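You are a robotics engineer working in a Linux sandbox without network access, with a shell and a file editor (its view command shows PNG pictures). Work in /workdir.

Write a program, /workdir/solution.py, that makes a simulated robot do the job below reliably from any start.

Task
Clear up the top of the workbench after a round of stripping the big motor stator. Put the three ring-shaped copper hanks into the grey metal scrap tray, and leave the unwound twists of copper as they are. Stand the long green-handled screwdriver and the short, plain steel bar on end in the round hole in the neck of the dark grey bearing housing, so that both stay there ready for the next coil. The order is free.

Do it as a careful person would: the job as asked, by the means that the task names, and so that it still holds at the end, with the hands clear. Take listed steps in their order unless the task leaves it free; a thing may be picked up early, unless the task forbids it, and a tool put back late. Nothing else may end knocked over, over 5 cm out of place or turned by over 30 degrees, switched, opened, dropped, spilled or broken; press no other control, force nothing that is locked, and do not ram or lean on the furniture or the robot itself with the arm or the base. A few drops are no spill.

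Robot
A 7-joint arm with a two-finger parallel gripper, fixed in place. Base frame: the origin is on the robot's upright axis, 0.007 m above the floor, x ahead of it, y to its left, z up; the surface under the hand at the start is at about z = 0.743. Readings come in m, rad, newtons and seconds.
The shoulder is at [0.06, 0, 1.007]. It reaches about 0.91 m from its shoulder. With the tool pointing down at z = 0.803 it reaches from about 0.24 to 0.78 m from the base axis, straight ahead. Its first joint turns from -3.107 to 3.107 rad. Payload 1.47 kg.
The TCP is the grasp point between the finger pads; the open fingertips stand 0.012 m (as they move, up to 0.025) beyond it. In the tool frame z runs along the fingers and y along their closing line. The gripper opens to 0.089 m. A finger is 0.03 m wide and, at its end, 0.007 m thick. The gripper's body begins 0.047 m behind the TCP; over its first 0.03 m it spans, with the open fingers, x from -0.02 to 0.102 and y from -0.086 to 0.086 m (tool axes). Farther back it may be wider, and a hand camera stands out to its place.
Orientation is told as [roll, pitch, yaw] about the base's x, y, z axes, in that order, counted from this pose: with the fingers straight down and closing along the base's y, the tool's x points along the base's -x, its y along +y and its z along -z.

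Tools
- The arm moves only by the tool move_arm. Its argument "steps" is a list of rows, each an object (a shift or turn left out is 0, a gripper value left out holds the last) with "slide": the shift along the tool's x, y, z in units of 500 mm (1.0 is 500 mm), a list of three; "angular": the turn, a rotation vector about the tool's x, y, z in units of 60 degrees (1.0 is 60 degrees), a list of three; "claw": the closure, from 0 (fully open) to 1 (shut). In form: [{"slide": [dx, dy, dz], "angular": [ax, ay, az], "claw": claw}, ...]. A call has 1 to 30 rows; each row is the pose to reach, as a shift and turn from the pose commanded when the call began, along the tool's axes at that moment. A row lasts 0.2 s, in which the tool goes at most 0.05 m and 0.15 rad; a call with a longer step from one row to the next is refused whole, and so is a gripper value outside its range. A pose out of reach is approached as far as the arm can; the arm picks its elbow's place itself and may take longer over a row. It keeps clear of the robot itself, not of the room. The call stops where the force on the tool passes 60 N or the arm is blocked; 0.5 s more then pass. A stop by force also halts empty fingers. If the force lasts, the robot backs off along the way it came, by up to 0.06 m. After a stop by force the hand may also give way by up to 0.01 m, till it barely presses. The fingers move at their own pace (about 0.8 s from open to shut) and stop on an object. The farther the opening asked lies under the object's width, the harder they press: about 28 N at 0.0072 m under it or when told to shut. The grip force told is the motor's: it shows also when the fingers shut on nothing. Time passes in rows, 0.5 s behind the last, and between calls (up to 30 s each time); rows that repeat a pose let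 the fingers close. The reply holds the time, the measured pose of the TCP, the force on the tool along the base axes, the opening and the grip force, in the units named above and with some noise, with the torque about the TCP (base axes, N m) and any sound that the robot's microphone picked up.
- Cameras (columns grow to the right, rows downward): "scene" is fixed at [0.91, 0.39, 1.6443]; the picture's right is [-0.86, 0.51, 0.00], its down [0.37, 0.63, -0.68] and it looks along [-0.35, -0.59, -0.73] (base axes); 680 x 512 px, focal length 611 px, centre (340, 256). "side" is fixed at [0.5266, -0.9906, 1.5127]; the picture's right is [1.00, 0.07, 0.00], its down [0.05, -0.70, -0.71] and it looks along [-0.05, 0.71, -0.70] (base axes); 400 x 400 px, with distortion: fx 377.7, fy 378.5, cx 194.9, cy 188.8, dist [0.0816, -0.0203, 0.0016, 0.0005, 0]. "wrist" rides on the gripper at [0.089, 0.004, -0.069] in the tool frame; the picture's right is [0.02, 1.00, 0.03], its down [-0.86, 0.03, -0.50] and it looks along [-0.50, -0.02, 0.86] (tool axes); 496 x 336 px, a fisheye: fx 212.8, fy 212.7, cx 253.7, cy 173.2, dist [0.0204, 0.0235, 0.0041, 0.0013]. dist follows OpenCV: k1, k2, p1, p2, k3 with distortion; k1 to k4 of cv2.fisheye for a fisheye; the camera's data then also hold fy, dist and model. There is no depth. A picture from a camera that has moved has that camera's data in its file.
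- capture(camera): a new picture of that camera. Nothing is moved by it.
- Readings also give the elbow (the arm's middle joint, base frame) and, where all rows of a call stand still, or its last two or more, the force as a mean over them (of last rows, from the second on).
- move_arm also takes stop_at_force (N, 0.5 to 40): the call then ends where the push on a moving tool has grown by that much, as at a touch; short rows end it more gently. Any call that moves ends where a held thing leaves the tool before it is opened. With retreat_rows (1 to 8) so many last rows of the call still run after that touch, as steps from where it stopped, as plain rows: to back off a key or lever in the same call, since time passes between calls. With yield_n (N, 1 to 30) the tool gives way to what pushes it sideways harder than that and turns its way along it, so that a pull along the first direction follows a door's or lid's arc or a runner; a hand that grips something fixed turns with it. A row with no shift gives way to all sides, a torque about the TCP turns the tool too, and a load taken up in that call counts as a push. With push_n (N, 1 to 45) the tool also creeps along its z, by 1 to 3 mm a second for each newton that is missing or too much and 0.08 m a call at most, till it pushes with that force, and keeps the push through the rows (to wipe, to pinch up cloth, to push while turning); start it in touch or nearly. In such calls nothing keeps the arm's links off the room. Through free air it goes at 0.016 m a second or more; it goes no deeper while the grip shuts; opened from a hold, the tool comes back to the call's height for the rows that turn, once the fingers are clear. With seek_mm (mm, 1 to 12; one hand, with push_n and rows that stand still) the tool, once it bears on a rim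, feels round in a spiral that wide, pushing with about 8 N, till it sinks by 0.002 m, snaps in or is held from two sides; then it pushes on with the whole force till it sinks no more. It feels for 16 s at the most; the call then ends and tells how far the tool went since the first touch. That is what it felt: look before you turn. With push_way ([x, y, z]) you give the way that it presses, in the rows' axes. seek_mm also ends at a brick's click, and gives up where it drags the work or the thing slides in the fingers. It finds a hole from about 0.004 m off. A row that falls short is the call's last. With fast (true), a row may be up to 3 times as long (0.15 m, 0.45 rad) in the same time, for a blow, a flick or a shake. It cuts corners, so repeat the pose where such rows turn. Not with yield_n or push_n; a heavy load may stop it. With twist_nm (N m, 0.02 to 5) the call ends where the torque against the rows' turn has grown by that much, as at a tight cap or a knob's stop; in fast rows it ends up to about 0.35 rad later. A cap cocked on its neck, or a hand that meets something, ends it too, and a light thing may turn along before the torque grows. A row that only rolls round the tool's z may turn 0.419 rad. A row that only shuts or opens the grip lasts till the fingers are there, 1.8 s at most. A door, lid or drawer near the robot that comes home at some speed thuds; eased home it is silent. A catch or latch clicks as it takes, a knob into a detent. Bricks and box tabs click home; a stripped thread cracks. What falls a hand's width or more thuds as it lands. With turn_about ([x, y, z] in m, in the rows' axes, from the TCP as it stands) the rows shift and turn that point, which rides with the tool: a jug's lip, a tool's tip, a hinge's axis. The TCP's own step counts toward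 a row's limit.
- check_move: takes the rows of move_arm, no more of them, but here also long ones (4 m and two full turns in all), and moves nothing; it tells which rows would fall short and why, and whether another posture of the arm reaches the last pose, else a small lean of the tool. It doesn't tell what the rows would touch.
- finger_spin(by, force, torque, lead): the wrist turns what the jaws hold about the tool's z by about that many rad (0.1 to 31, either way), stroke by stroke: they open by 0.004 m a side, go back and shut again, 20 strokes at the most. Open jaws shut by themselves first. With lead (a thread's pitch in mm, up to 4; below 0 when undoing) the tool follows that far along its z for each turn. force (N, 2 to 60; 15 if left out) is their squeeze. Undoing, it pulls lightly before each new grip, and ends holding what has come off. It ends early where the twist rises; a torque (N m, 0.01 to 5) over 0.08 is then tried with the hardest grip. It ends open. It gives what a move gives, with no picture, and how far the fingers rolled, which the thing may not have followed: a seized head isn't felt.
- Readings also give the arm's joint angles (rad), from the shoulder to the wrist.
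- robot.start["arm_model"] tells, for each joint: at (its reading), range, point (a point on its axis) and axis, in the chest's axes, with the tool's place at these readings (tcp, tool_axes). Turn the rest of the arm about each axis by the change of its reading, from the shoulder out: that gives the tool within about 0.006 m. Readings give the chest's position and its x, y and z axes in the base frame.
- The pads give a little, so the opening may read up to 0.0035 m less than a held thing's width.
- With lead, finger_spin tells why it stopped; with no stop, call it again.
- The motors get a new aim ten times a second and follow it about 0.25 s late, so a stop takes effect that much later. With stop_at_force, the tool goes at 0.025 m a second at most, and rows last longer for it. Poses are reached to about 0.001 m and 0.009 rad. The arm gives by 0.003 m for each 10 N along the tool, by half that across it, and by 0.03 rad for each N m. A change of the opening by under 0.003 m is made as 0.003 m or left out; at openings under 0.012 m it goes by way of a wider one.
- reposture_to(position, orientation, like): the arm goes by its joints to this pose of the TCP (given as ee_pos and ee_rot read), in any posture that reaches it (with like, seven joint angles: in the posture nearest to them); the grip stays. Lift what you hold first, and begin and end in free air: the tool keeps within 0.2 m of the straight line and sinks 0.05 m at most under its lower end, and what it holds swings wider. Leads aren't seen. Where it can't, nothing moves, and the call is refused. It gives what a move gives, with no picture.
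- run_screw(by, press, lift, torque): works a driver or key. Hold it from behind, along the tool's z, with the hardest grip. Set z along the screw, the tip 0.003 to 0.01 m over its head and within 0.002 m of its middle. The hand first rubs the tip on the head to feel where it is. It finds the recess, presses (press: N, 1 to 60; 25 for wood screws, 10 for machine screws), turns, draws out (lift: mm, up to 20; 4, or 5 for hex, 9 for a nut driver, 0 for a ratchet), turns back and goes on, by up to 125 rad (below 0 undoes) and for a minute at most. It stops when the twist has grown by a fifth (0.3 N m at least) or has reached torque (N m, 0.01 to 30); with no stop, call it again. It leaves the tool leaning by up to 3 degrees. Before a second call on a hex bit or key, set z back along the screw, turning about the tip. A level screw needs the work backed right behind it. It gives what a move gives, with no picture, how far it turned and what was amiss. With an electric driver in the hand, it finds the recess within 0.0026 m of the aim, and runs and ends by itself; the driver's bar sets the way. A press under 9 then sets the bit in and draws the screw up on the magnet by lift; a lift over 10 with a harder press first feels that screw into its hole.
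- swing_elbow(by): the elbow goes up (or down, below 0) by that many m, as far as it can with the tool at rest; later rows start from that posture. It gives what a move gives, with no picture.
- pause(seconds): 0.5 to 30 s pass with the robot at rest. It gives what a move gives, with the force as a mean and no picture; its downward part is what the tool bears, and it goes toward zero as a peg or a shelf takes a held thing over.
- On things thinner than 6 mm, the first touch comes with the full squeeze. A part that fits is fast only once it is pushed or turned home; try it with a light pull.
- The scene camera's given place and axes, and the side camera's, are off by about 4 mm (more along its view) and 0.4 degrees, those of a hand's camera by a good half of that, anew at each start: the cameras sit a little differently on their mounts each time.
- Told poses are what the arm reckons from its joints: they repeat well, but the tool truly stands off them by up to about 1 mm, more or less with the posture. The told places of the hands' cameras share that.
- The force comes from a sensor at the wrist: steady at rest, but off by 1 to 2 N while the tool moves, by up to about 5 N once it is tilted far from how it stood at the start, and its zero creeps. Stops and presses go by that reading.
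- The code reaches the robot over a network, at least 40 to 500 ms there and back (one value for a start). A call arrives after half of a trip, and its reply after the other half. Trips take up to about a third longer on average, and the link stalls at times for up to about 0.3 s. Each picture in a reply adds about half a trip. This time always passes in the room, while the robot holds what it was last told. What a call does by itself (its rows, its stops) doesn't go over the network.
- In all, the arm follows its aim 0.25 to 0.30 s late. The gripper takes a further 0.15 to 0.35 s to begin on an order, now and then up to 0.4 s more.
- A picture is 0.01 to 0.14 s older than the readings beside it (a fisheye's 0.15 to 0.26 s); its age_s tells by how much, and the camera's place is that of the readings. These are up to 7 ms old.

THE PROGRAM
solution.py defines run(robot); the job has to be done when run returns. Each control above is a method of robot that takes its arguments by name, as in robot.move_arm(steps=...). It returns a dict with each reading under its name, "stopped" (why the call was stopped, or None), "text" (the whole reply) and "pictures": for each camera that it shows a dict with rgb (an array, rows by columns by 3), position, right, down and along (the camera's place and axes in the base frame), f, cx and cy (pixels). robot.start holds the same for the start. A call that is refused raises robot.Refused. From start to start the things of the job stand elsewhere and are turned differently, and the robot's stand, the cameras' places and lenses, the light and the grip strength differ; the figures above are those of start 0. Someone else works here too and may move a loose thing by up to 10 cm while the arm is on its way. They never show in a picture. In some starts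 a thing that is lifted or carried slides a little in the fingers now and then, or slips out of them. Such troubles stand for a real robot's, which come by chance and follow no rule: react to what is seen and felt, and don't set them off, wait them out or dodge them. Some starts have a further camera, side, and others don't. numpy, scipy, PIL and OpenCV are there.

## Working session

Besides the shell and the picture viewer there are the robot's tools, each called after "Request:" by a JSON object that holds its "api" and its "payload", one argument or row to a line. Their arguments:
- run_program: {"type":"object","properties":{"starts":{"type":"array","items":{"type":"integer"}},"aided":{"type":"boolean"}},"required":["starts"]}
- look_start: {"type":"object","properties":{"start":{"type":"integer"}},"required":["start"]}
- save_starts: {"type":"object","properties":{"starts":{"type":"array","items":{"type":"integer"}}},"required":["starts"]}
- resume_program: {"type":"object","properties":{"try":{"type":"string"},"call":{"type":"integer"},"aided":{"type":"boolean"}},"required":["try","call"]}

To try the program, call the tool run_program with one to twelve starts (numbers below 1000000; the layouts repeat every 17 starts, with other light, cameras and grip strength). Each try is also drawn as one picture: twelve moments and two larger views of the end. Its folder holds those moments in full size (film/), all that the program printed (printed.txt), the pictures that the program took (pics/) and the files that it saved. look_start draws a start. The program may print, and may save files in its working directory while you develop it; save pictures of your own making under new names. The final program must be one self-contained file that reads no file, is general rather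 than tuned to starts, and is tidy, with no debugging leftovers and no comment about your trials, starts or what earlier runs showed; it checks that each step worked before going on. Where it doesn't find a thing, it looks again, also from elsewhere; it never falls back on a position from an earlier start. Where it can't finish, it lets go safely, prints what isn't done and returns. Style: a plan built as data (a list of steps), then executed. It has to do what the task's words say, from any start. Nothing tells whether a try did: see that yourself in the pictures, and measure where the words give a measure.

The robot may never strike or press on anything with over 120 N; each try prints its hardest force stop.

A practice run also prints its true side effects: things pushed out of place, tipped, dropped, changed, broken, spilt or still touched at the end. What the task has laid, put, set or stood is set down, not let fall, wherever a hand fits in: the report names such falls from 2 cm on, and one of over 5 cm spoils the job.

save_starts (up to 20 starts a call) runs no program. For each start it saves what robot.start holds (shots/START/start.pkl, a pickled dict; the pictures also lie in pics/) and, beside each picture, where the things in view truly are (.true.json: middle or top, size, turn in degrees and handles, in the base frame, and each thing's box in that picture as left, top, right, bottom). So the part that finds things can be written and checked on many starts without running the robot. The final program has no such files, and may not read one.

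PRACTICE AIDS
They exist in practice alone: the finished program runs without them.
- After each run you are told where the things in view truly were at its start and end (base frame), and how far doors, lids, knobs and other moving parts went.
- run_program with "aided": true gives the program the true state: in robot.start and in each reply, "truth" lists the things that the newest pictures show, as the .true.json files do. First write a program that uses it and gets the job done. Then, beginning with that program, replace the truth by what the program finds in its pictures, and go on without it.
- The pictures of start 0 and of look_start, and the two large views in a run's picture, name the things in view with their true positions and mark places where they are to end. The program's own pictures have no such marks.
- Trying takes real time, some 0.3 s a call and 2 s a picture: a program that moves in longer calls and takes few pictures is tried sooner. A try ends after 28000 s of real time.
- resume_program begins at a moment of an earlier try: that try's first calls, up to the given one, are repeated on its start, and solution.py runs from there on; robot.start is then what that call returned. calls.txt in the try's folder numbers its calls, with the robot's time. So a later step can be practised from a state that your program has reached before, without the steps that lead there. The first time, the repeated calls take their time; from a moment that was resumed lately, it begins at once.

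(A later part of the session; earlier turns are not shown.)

View /tmp/sc0.png

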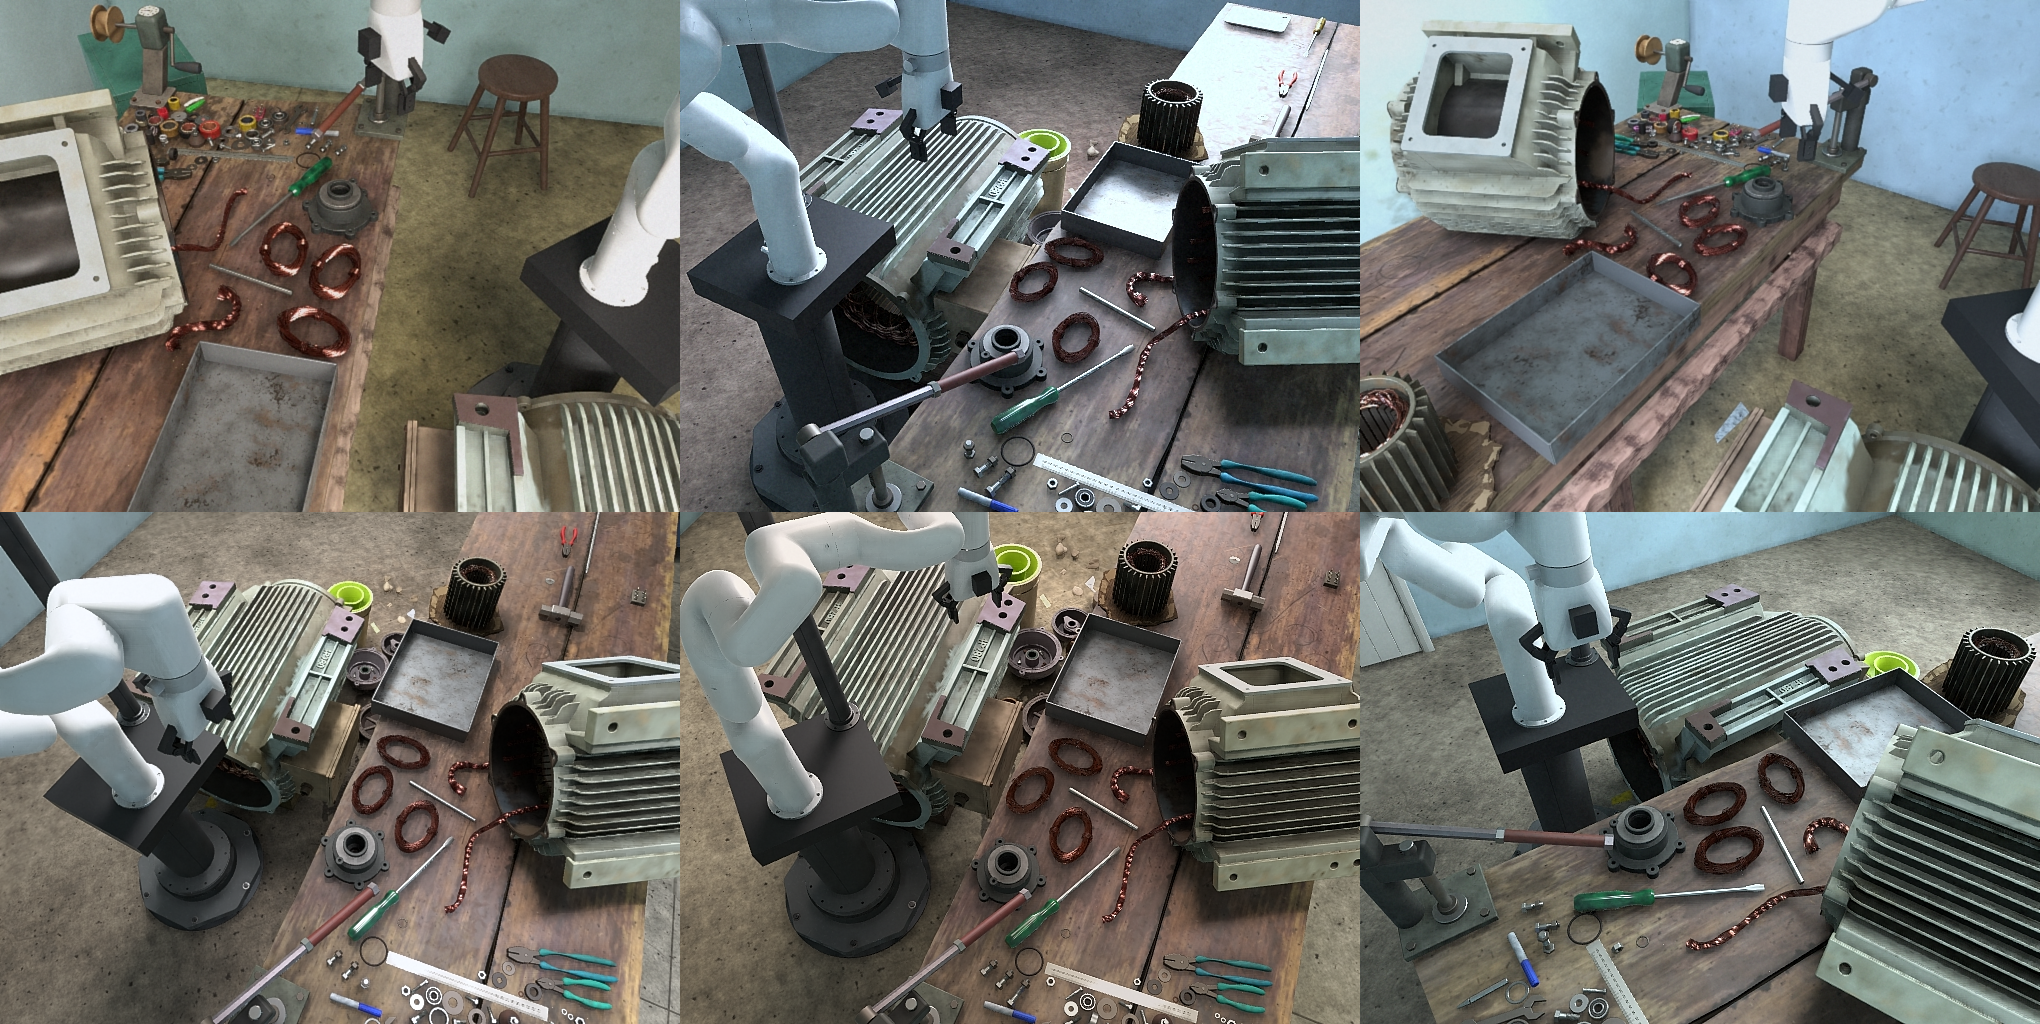

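View /tmp/sc1.png

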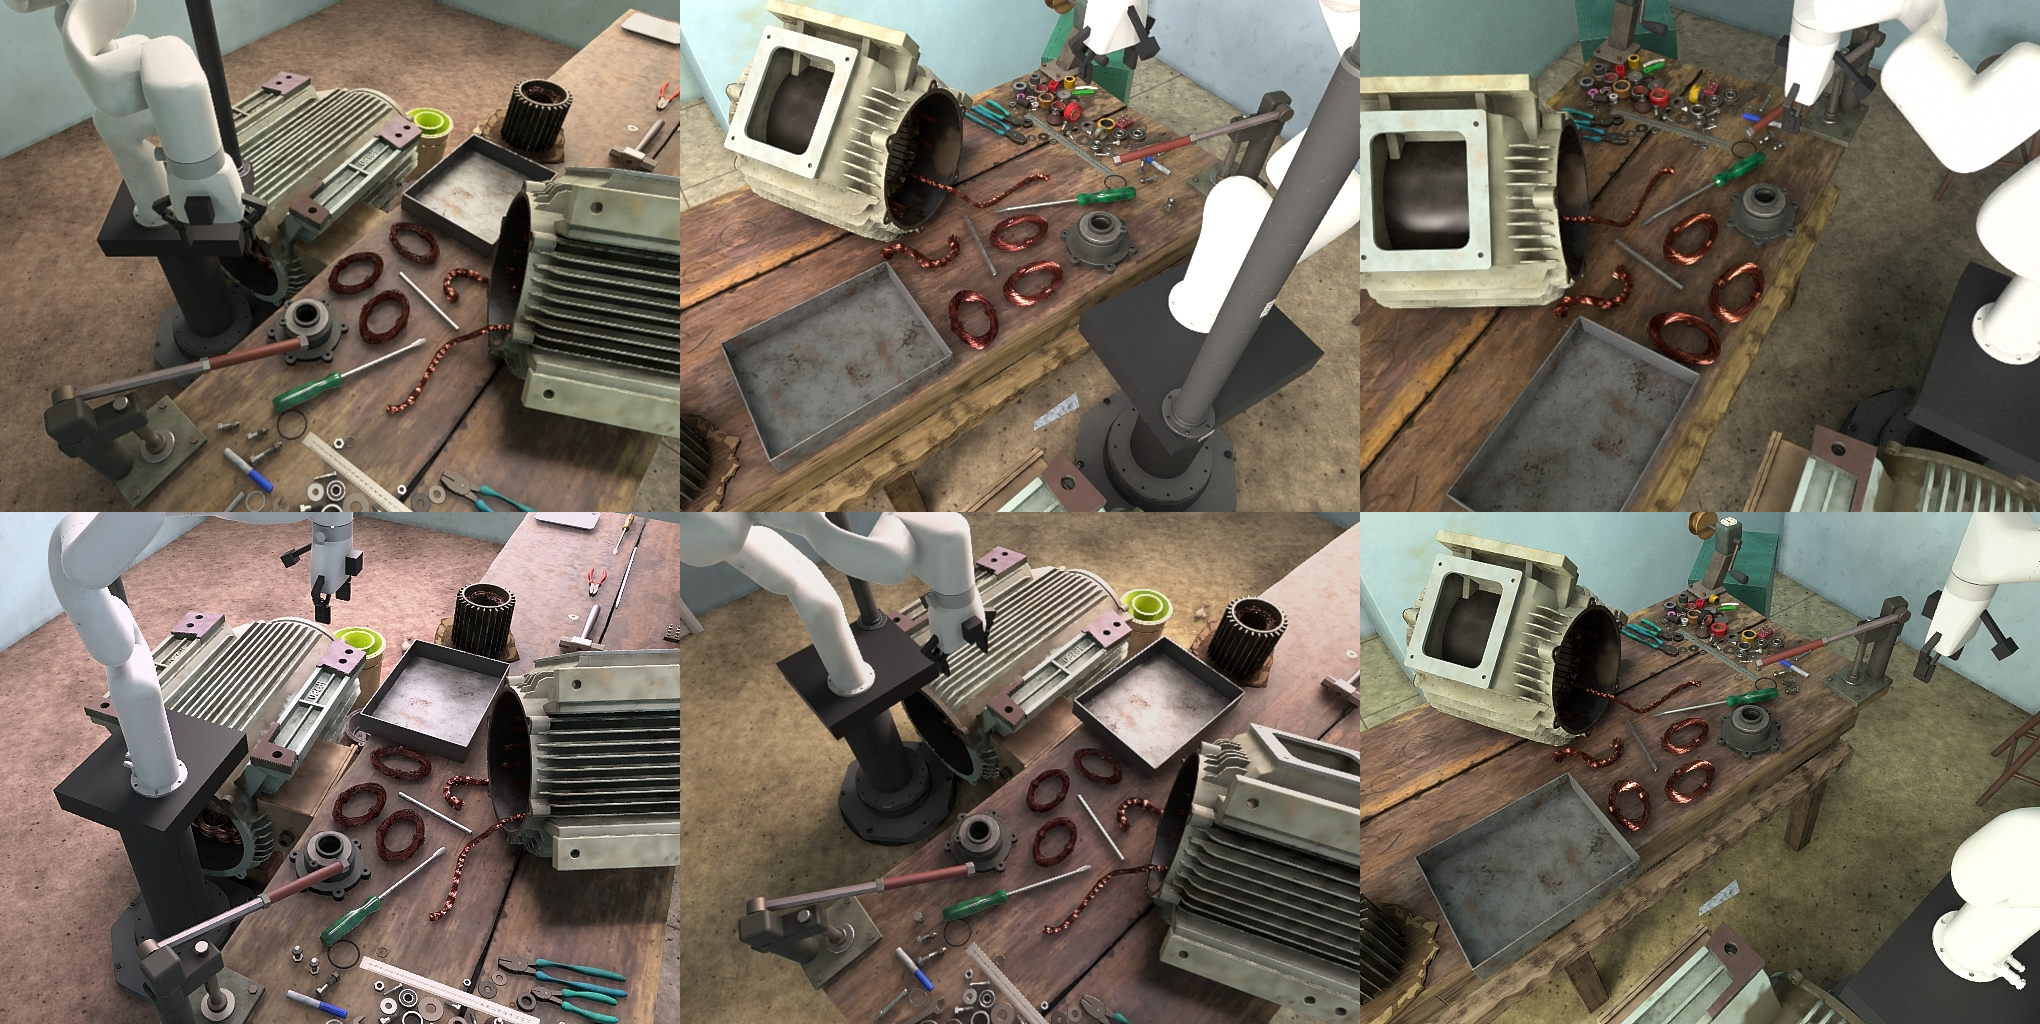

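View /tmp/sc2.png

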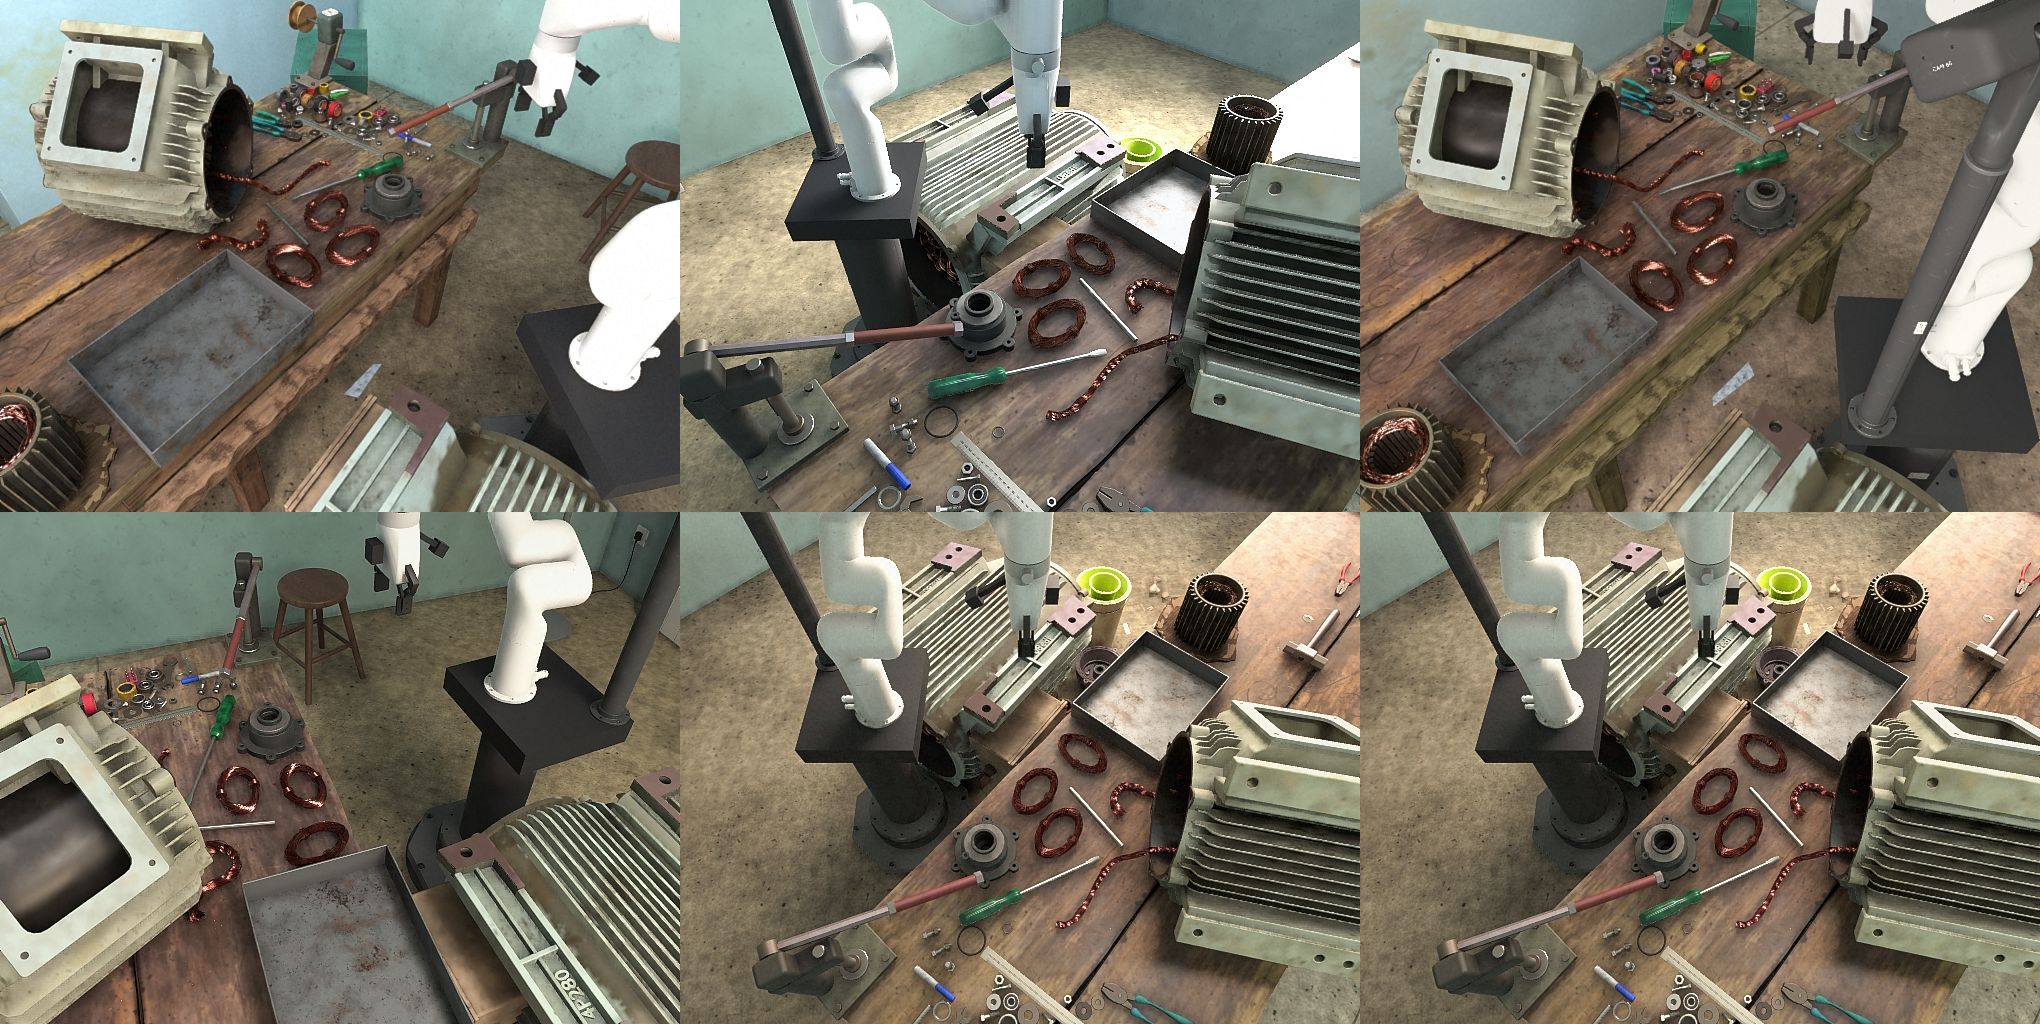

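```bash
cd /workdir; python3 -c "
import pickle,numpy as np,cv2
from PIL import Image
ds=[pickle.load(open(f'shots/{s}/start.pkl','rb')) for s in range(17)]
ims=[d['pictures']['wrist']['rgb'] for d in ds]
Image.fromarray(np.vstack([np.hstack(ims[i*4:i*4+4]) for i in range(4)])).save('/tmp/w.png')
for d in ds: print([(c,p['rgb'].shape,p.get('model')) for c,p in d['pictures'].items()], d['pictures']['side']['position'])
ims=[cv2.resize(d['pictures']['side']['rgb'],(400,400)) for d in ds]
Image.fromarray(np.vstack([np.hstack(ims[i*5:i*5+5]) for i in range(3)])).save('/tmp/s.png')
"
```

```text
[('scene', (512, 680, 3), None), ('wrist', (336, 496, 3), 'fisheye'), ('side', (400, 400, 3), 'radial')] [ 0.5266 -0.9906  1.5127]
[('scene', (512, 680, 3), None), ('wrist', (336, 496, 3), 'fisheye'), ('side', (400, 400, 3), 'radial')] [0.0919 0.7713 1.61  ]
[('scene', (512, 680, 3), None), ('wrist', (336, 496, 3), 'fisheye'), ('side', (400, 400, 3), 'radial')] [ 0.8145 -1.0615  1.5297]
[('scene', (512, 680, 3), None), ('wrist', (336, 496, 3), 'fisheye'), ('side', (400, 400, 3), 'radial')] [0.0691 0.6436 1.7083]
[('scene', (512, 680, 3), None), ('wrist', (336, 496, 3), 'fisheye'), ('side', (400, 400, 3), 'radial')] [-0.1933  0.8837  1.7295]
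[('scene', (512, 680, 3), None), ('wrist', (336, 496, 3), 'fisheye'), ('side', (400, 400, 3), 'radial')] [0.0406 0.7583 1.6643]
[('scene', (512, 680, 3), None), ('wrist', (336, 496, 3), 'fisheye'), ('side', (400, 400, 3), 'radial')] [-0.5833  0.746   1.4645]
[('scene', (512, 680, 3), None), ('wrist', (336, 496, 3), 'fisheye'), ('side', (400, 400, 3), 'radial')] [ 0.9717 -0.4755  1.7257]
[('scene', (512, 680, 3), None), ('wrist', (336, 496, 3), 'fisheye'), ('side', (400, 400, 3), 'radial')] [ 0.855  -0.2212  1.7362]
[('scene', (512, 680, 3), None), ('wrist', (336, 496, 3), 'fisheye'), ('side', (400, 400, 3), 'radial')] [0.5912 0.9152 1.62  ]
[('scene', (512, 680, 3), None), ('wrist', (336, 496, 3), 'fisheye'), ('side', (400, 400, 3), 'radial')] [ 1.6478 -0.3579  2.2336]
[('scene', (512, 680, 3), None), ('wrist', (336, 496, 3), 'fisheye'), ('side', (400, 400, 3), 'radial')] [0.5204 1.0045 1.4853]
[('scene', (512, 680, 3), None), ('wrist', (336, 496, 3), 'fisheye'), ('side', (400, 400, 3), 'radial')] [ 0.4909 -1.3158  1.8053]
[('scene', (512, 680, 3), None), ('wrist', (336, 496, 3), 'fisheye'), ('side', (400, 400, 3), 'radial')] [0.4027 0.49   1.5037]
[('scene', (512, 680, 3), None), ('wrist', (336, 496, 3), 'fisheye'), ('side', (400, 400, 3), 'radial')] [0.9889 0.3216 1.958 ]
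[('scene', (512, 680, 3), None), ('wrist', (336, 496, 3), 'fisheye'), ('side', (400, 400, 3), 'radial')] [ 0.6963 -0.5032  1.5654]
[('scene', (512, 680, 3), None), ('wrist', (336, 496, 3), 'fisheye'), ('side', (400, 400, 3), 'radial')] [0.9831 0.4703 2.0132]
```

View /tmp/w.png

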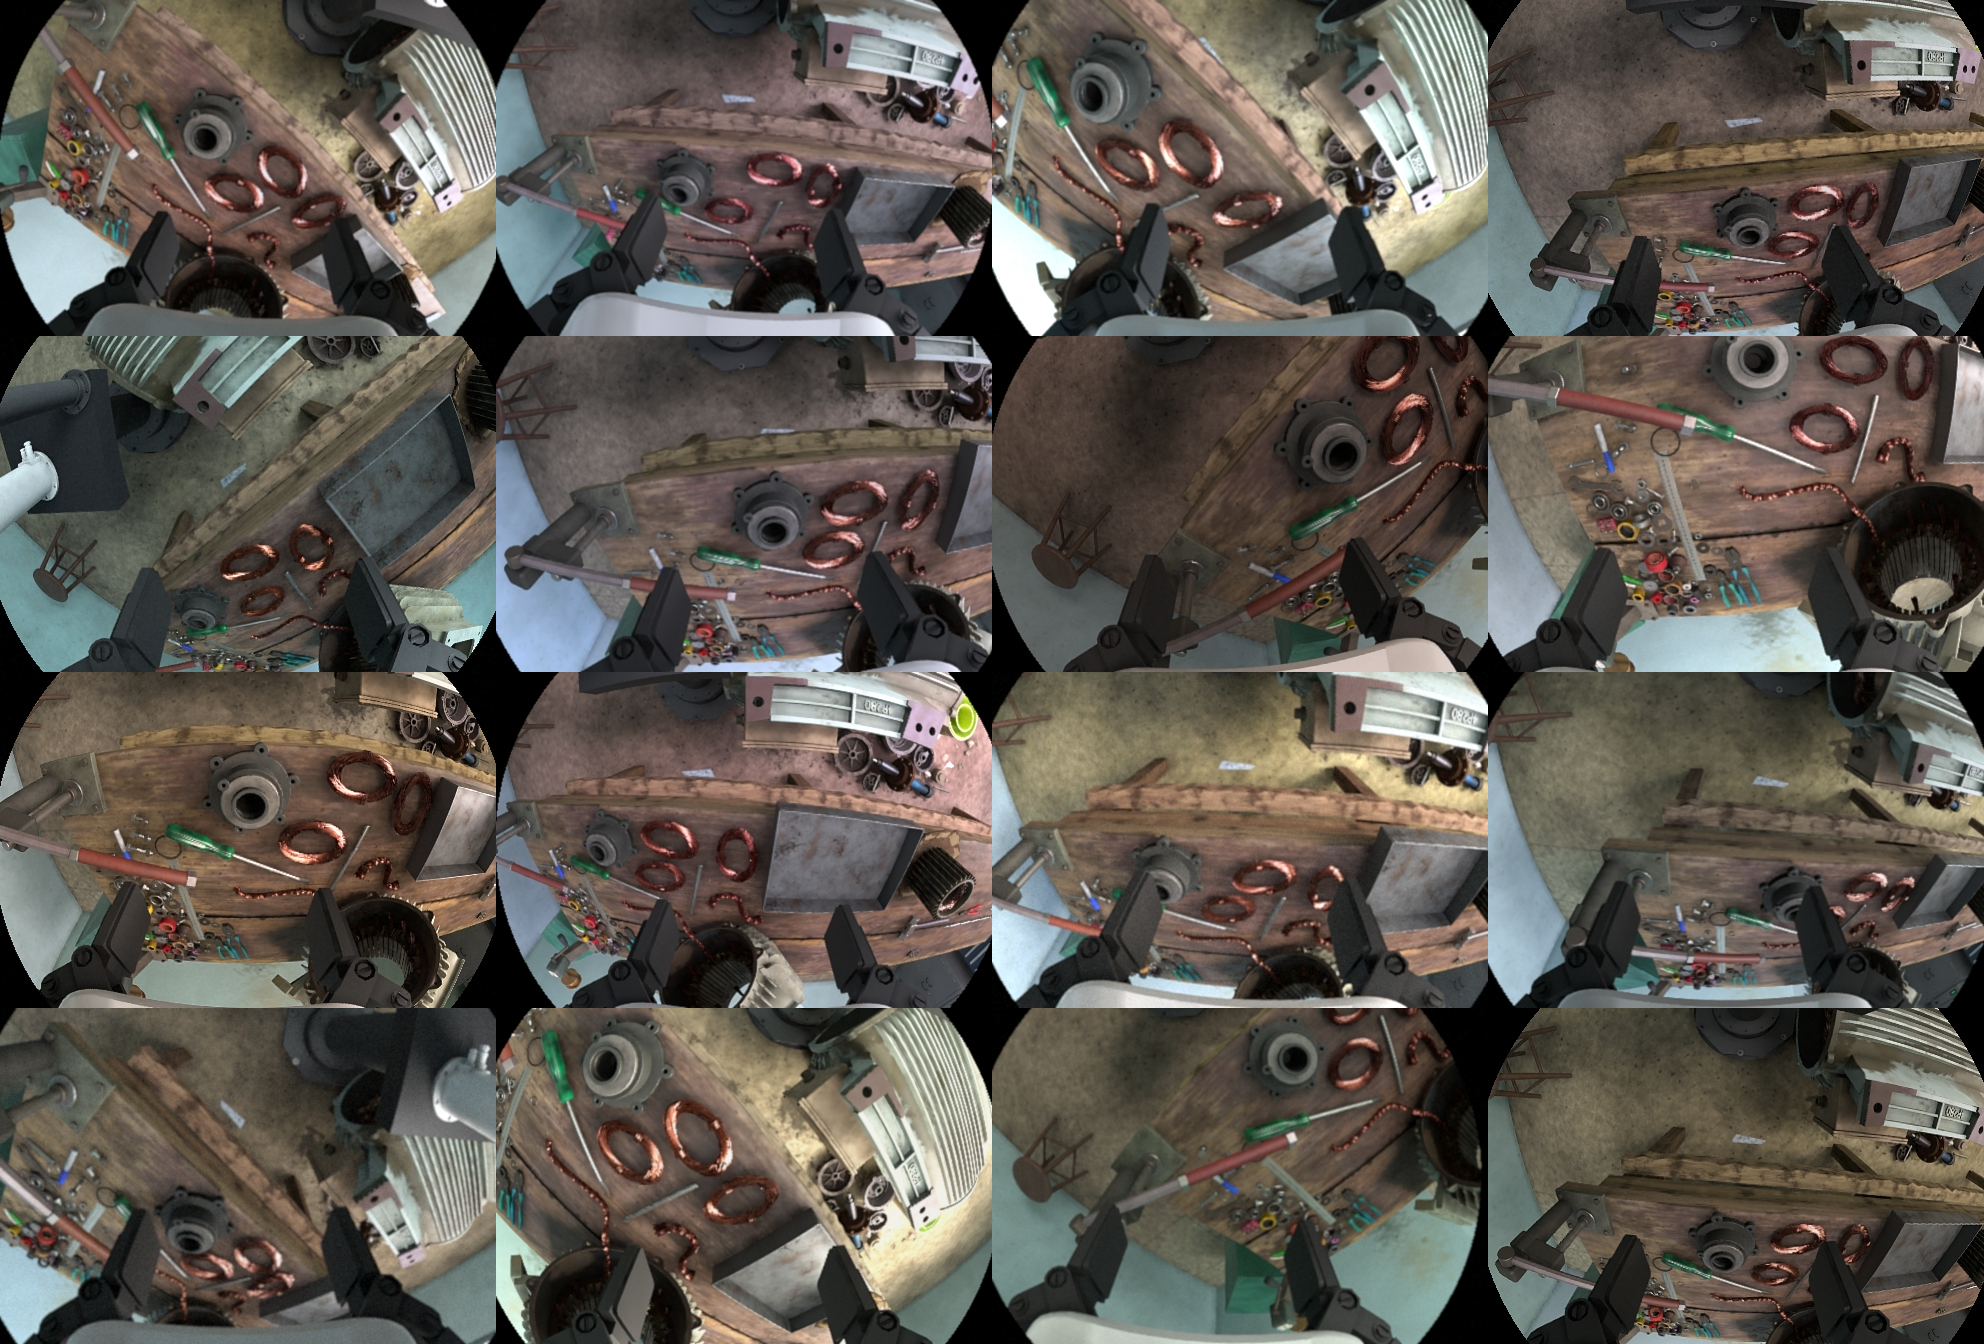

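View /tmp/s.png

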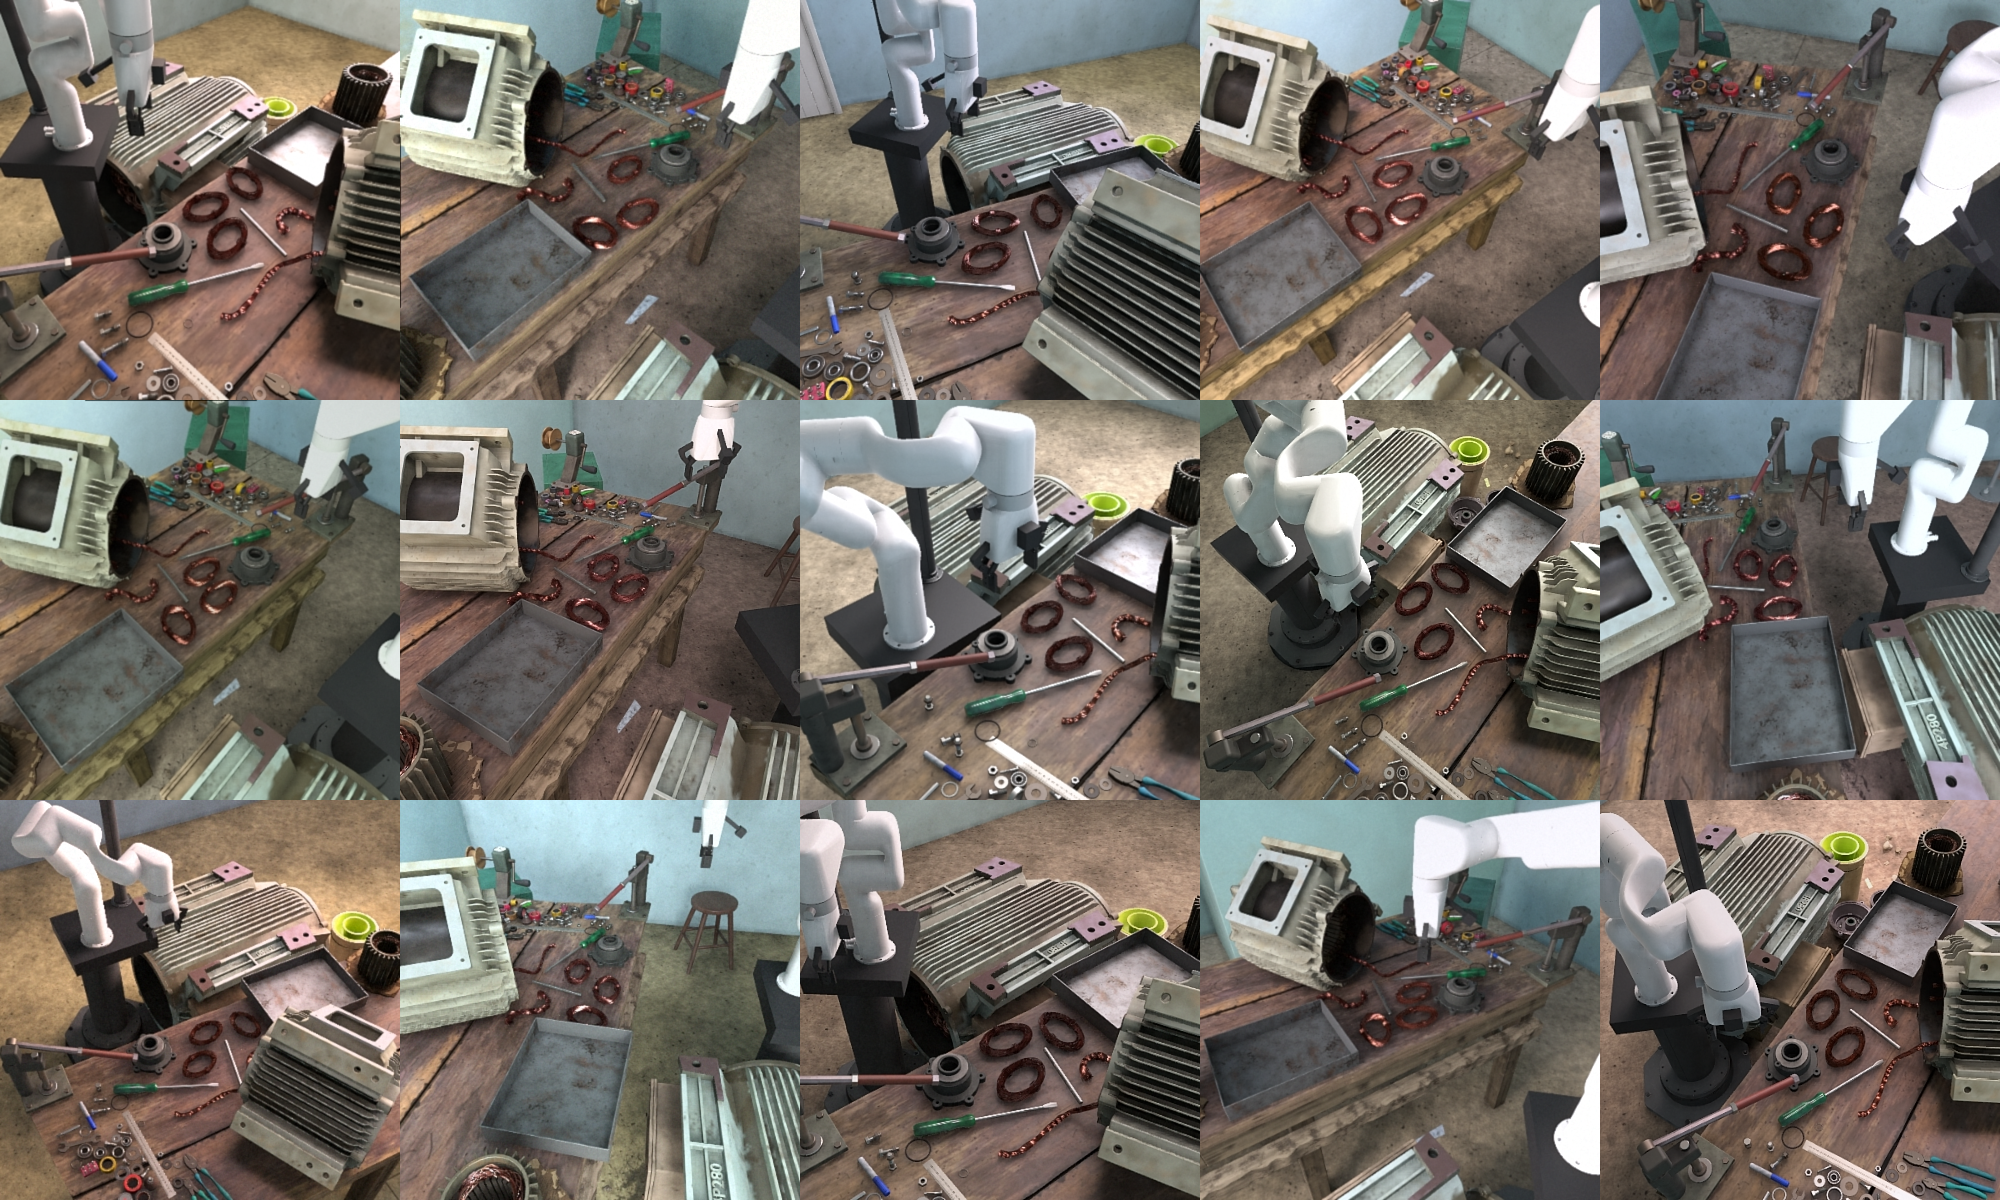

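Request:
{"api": "look_start", "payload": {
  "start": 3
}}

```text
time_s: 0.0
ee_pos: [0.3585, 0.0447, 1.1083]
ee_rot: [-0.002, 0.0, -0.003]
ft_force: [0.0, 0.0, 0.0]
torque: [0.0, 0.0, 0.0]
width: 0.0888
gripper_force: 0.0
joint angles: [1.328, -0.888, -0.667, 2.121, -0.511, 1.763, -2.377]
elbow: [0.0429, -0.203, 1.2241]
chest position: [-0.0001, 0.0001, 1.0072]
chest axes: [[1.0, -0.0003, 0.0], [0.0003, 1.0, 0.0], [0.0, 0.0, 1.0]]
pictures: runs/002_start3/pics/000_scene.png, runs/002_start3/pics/000_wrist.png, runs/002_start3/pics/000_side.png
```

View /workdir/runs/002_start3/pics/000_scene.png

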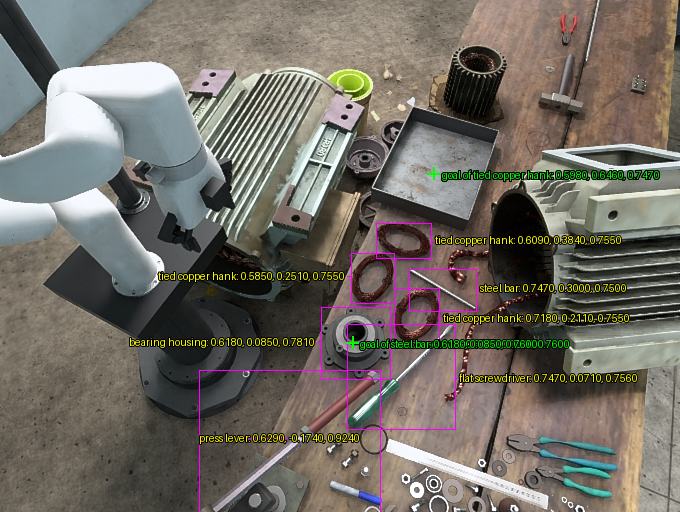

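```bash
cd /workdir; cat > /tmp/a.py <<'E'
import pickle,json,numpy as np
np.set_printoptions(precision=3,suppress=True,linewidth=200)
rows={}
for s in range(17):
    d=pickle.load(open(f'shots/{s}/start.pkl','rb'))
    th=[]
    for c in d['pictures']: th+=json.load(open(f'shots/{s}/pics/000_{c}.true.json'))['things']
    lev=[t for t in th if t['name']=='press lever']
    w=d['pictures']['wrist']; R=np.diag([-1,1,-1.])
    print(s,'cam',R@(w['position']-d['ee_pos']),R@w['along'],w['f'],w['dist'])
    if not lev: continue
    l=lev[0]; pv=np.array(l['pivot']);h=np.array(l['handles'][0])
    a=np.arctan2(*(h-pv)[1::-1])+np.radians(20)
    u=np.array([np.cos(a),np.sin(a)]);v=np.array([u[1],-u[0]])
    f=lambda p:np.array([(np.array(p[:2])-h[:2])@u,(np.array(p[:2])-h[:2])@v])
    print('   ang',np.degrees(a).round(1),'shoulder',f([.06,0]))
    seen=set()
    for t in th:
        p=t.get('centre',t.get('top'))
        if (t['name'],tuple(p)) in seen: continue
        seen.add((t['name'],tuple(p)))
        rows.setdefault(t['name'],[]).append((*f(p),((t.get('yaw') or 0)-np.degrees(a)+180)%360-180))
for k,v in rows.items(): print(k);print(np.array(v).T)
E
python3 /tmp/a.py
```

```text
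0 cam [ 0.089  0.005 -0.068] [-0.503 -0.018  0.864] 212.8 [0.02  0.024 0.004 0.001]
   ang 49.7 shoulder [ 0.254 -0.576]
1 cam [ 0.085 -0.003 -0.067] [-0.543 -0.023  0.839] 212.5 [0.001 0.036 0.005 0.002]
2 cam [ 0.093 -0.004 -0.067] [-0.566  0.035  0.824] 240.1 [-0.012  0.019 -0.001  0.001]
   ang 44.5 shoulder [ 0.249 -0.653]
3 cam [ 0.091 -0.005 -0.07 ] [-0.468  0.043  0.883] 240.7 [-0.019  0.02   0.001  0.002]
   ang 95.3 shoulder [ 0.135 -0.597]
4 cam [ 0.088  0.    -0.066] [-0.468 -0.016  0.883] 242.6 [-0.045  0.022  0.003  0.002]
5 cam [ 0.084 -0.001 -0.066] [-0.463 -0.066  0.884] 238.1 [ 0.013  0.022 -0.     0.001]
   ang 93.0 shoulder [ 0.125 -0.519]
6 cam [ 0.085 -0.002 -0.069] [-0.488  0.049  0.871] 239.3 [-0.026  0.024 -0.001  0.003]
   ang 139.4 shoulder [ 0.175 -0.574]
7 cam [ 0.085  0.003 -0.068] [-0.488  0.059  0.871] 251.9 [-0.032  0.023  0.002  0.002]
   ang 97.6 shoulder [ 0.103 -0.268]
8 cam [ 0.093  0.006 -0.068] [-0.564  0.04   0.825] 224.2 [ 0.01   0.008 -0.     0.001]
   ang 93.0 shoulder [ 0.209 -0.551]
9 cam [ 0.094 -0.004 -0.07 ] [-0.48   0.027  0.877] 220.0 [-0.008  0.031  0.     0.003]
10 cam [ 0.091  0.004 -0.067] [-0.565 -0.034  0.825] 237.1 [ 0.015  0.018 -0.001  0.002]
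11 cam [ 0.089 -0.001 -0.064] [-0.568  0.049  0.822] 233.2 [-0.005  0.024 -0.001  0.002]
   ang 89.1 shoulder [ 0.218 -0.651]
12 cam [ 0.086  0.002 -0.068] [-0.563  0.033  0.826] 235.7 [0.021 0.036 0.003 0.002]
   ang 40.2 shoulder [ 0.253 -0.597]
13 cam [ 0.086 -0.002 -0.067] [-0.449  0.011  0.893] 236.5 [-0.017  0.018 -0.003  0.001]
14 cam [ 0.083  0.    -0.066] [-0.529  0.058  0.847] 220.9 [ 0.001  0.018 -0.003  0.003]
   ang 141.0 shoulder [ 0.177 -0.519]
15 cam [ 0.089  0.006 -0.064] [-0.476  0.005  0.879] 221.5 [0.004 0.033 0.001 0.003]
   ang 87.4 shoulder [ 0.17  -0.628]
16 cam [ 0.086 -0.006 -0.064] [-0.539 -0.038  0.842] 224.1 [ 0.015  0.006 -0.     0.002]
tied copper hank
[[   0.476    0.329    0.287    0.481    0.329    0.26     0.467    0.337    0.285    0.468    0.316    0.278    0.484    0.326    0.275    0.487    0.344    0.286    0.488    0.356    0.282
     0.496    0.357    0.276    0.461    0.33     0.281    0.48     0.351    0.276    0.473    0.322    0.29 ]
 [  -0.029   -0.044    0.067   -0.013   -0.03     0.072   -0.015   -0.051    0.078   -0.011   -0.026    0.08    -0.      -0.046    0.071   -0.035   -0.035    0.091   -0.025   -0.069    0.067
    -0.011   -0.048    0.067    0.013   -0.051    0.07     0.002   -0.04     0.074   -0.032   -0.052    0.075]
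 [-107.718  167.282 -167.718 -112.499  162.501 -174.499   88.732  175.732  169.732 -108.027 -177.027  175.973   76.582  171.582 -172.418   76.386 -179.614  169.386   88.973  175.973  168.973
  -107.057 -172.057  179.943  -92.247  173.753 -167.247  -98.002 -169.002  171.998  -74.38  -169.38   175.62 ]]
copper scrap tray
[[  0.728   0.728   0.729   0.738   0.728   0.727   0.727   0.729   0.729   0.727   0.729]
 [  0.033  -0.001  -0.002  -0.002   0.035   0.034   0.034  -0.015  -0.      0.034  -0.003]
 [178.282 178.501 178.732 176.973 178.582 178.386 177.973 177.943 178.753 177.998 178.62 ]]
flat screwdriver
[[  0.149   0.145   0.143   0.142   0.139   0.148   0.148   0.149   0.154   0.147   0.149]
 [  0.103   0.105   0.094   0.106   0.101   0.102   0.103   0.103   0.108   0.107   0.102]
 [-27.718 -27.499 -25.268 -25.027 -24.418 -27.614 -28.027 -28.057 -23.247 -27.002 -28.38 ]]
steel bar
[[   0.371    0.369    0.371    0.37     0.37     0.37     0.37     0.371    0.37     0.37     0.371]
 [   0.114    0.115    0.115    0.116    0.116    0.115    0.116    0.115    0.115    0.116    0.113]
 [-103.718 -103.499 -103.268 -104.027 -103.418 -103.614 -104.027 -104.057 -103.247 -104.002 -103.38 ]]
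bearing housing
[[   0.156    0.153    0.169    0.153    0.149    0.167    0.157    0.152    0.147    0.163    0.154]
 [  -0.025   -0.036   -0.034   -0.026   -0.029   -0.032   -0.039   -0.024   -0.029   -0.029   -0.032]
 [ 178.282 -179.499 -179.268  168.973  167.582  159.386  167.973 -167.057 -177.247 -173.002 -164.38 ]]
press lever
[[  -0.09    -0.091   -0.09    -0.09    -0.091   -0.091   -0.091   -0.09    -0.09    -0.09    -0.09 ]
 [  -0.046   -0.046   -0.046   -0.046   -0.046   -0.046   -0.046   -0.047   -0.046   -0.046   -0.046]
 [ -49.718  -44.499  -95.268  -93.027 -139.418  -97.614  -93.027  -89.057  -40.247 -141.002  -87.38 ]]
bolt and nut
[[  -0.05    -0.059   -0.068   -0.059   -0.072   -0.084   -0.06    -0.073   -0.072   -0.032   -0.059   -0.05    -0.059   -0.073   -0.039   -0.071   -0.059   -0.072   -0.08    -0.06    -0.073]
 [   0.008    0.045   -0.004    0.045    0.079   -0.004    0.046    0.079    0.079   -0.051    0.045    0.007    0.045    0.079    0.013   -0.004    0.045    0.079   -0.006    0.046    0.08 ]
 [ 152.282  157.282  159.973  156.973 -167.027  141.582  156.582  161.582  -11.614  -26.614  156.386  151.973  156.973  160.973  153.943  172.753  156.753 -169.247  -10.002  -14.002  160.998]]
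rubber sealing ring
[[ -0.009  -0.009  -0.009   0.005  -0.009  -0.009  -0.009]
 [  0.078   0.078   0.077   0.085   0.078   0.077   0.078]
 [178.282 177.973 178.582 148.386 177.973 178.753 177.998]]
21 mm shim ring
[[   0.063    0.034    0.042    0.046]
 [   0.151    0.178    0.174    0.12 ]
 [ 149.282 -124.418  139.386 -176.002]]
bearing housing bore
[[   0.153    0.169    0.167    0.157    0.163]
 [  -0.036   -0.034   -0.032   -0.039   -0.029]
 [-179.499 -179.268  159.386  167.973 -173.002]]
pulled copper coil
[[  0.477]
 [  0.16 ]
 [-44.499]]
press ram
[[  -0.187   -0.187   -0.187   -0.186   -0.186   -0.187]
 [  -0.066   -0.066   -0.067   -0.067   -0.066   -0.066]
 [ -93.027 -139.418  -93.027  -89.057  -40.247 -141.002]]
marker pen
[[-0.114 -0.113 -0.113]
 [ 0.076  0.076  0.076]
 [93.582 93.973 93.998]]
hex nut
[[   0.018   -0.058    0.025]
 [   0.164    0.157    0.161]
 [-170.418 -177.614 -138.027]]
hex bolt
[[ -0.037]
 [  0.181]
 [-36.614]]
```

Request:
{"api": "save_starts", "payload": {
  "starts": [17,18,19,20,21,22,23,24,25,26,27,28,29,30,31,32,33,34,41,58]
}}

```text
shots/17: start.pkl, pics/000_scene.true.json, pics/000_wrist.true.json, pics/000_side.true.json
shots/18: start.pkl, pics/000_scene.true.json, pics/000_wrist.true.json, pics/000_side.true.json
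shots/19: start.pkl, pics/000_scene.true.json, pics/000_wrist.true.json, pics/000_side.true.json
shots/20: start.pkl, pics/000_scene.true.json, pics/000_wrist.true.json, pics/000_side.true.json
shots/21: start.pkl, pics/000_scene.true.json, pics/000_wrist.true.json, pics/000_side.true.json
shots/22: start.pkl, pics/000_scene.true.json, pics/000_wrist.true.json, pics/000_side.true.json
shots/23: start.pkl, pics/000_scene.true.json, pics/000_wrist.true.json, pics/000_side.true.json
shots/24: start.pkl, pics/000_scene.true.json, pics/000_wrist.true.json, pics/000_side.true.json
shots/25: start.pkl, pics/000_scene.true.json, pics/000_wrist.true.json, pics/000_side.true.json
shots/26: start.pkl, pics/000_scene.true.json, pics/000_wrist.true.json, pics/000_side.true.json
shots/27: start.pkl, pics/000_scene.true.json, pics/000_wrist.true.json, pics/000_side.true.json
shots/28: start.pkl, pics/000_scene.true.json, pics/000_wrist.true.json, pics/000_side.true.json
shots/29: start.pkl, pics/000_scene.true.json, pics/000_wrist.true.json, pics/000_side.true.json
shots/30: start.pkl, pics/000_scene.true.json, pics/000_wrist.true.json, pics/000_side.true.json
shots/31: start.pkl, pics/000_scene.true.json, pics/000_wrist.true.json, pics/000_side.true.json
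shots/32: start.pkl, pics/000_scene.true.json, pics/000_wrist.true.json, pics/000_side.true.json
shots/33: start.pkl, pics/000_scene.true.json, pics/000_wrist.true.json, pics/000_side.true.json
shots/34: start.pkl, pics/000_scene.true.json, pics/000_wrist.true.json, pics/000_side.true.json
shots/41: start.pkl, pics/000_scene.true.json, pics/000_wrist.true.json, pics/000_side.true.json
shots/58: start.pkl, pics/000_scene.true.json, pics/000_wrist.true.json, pics/000_side.true.json
```

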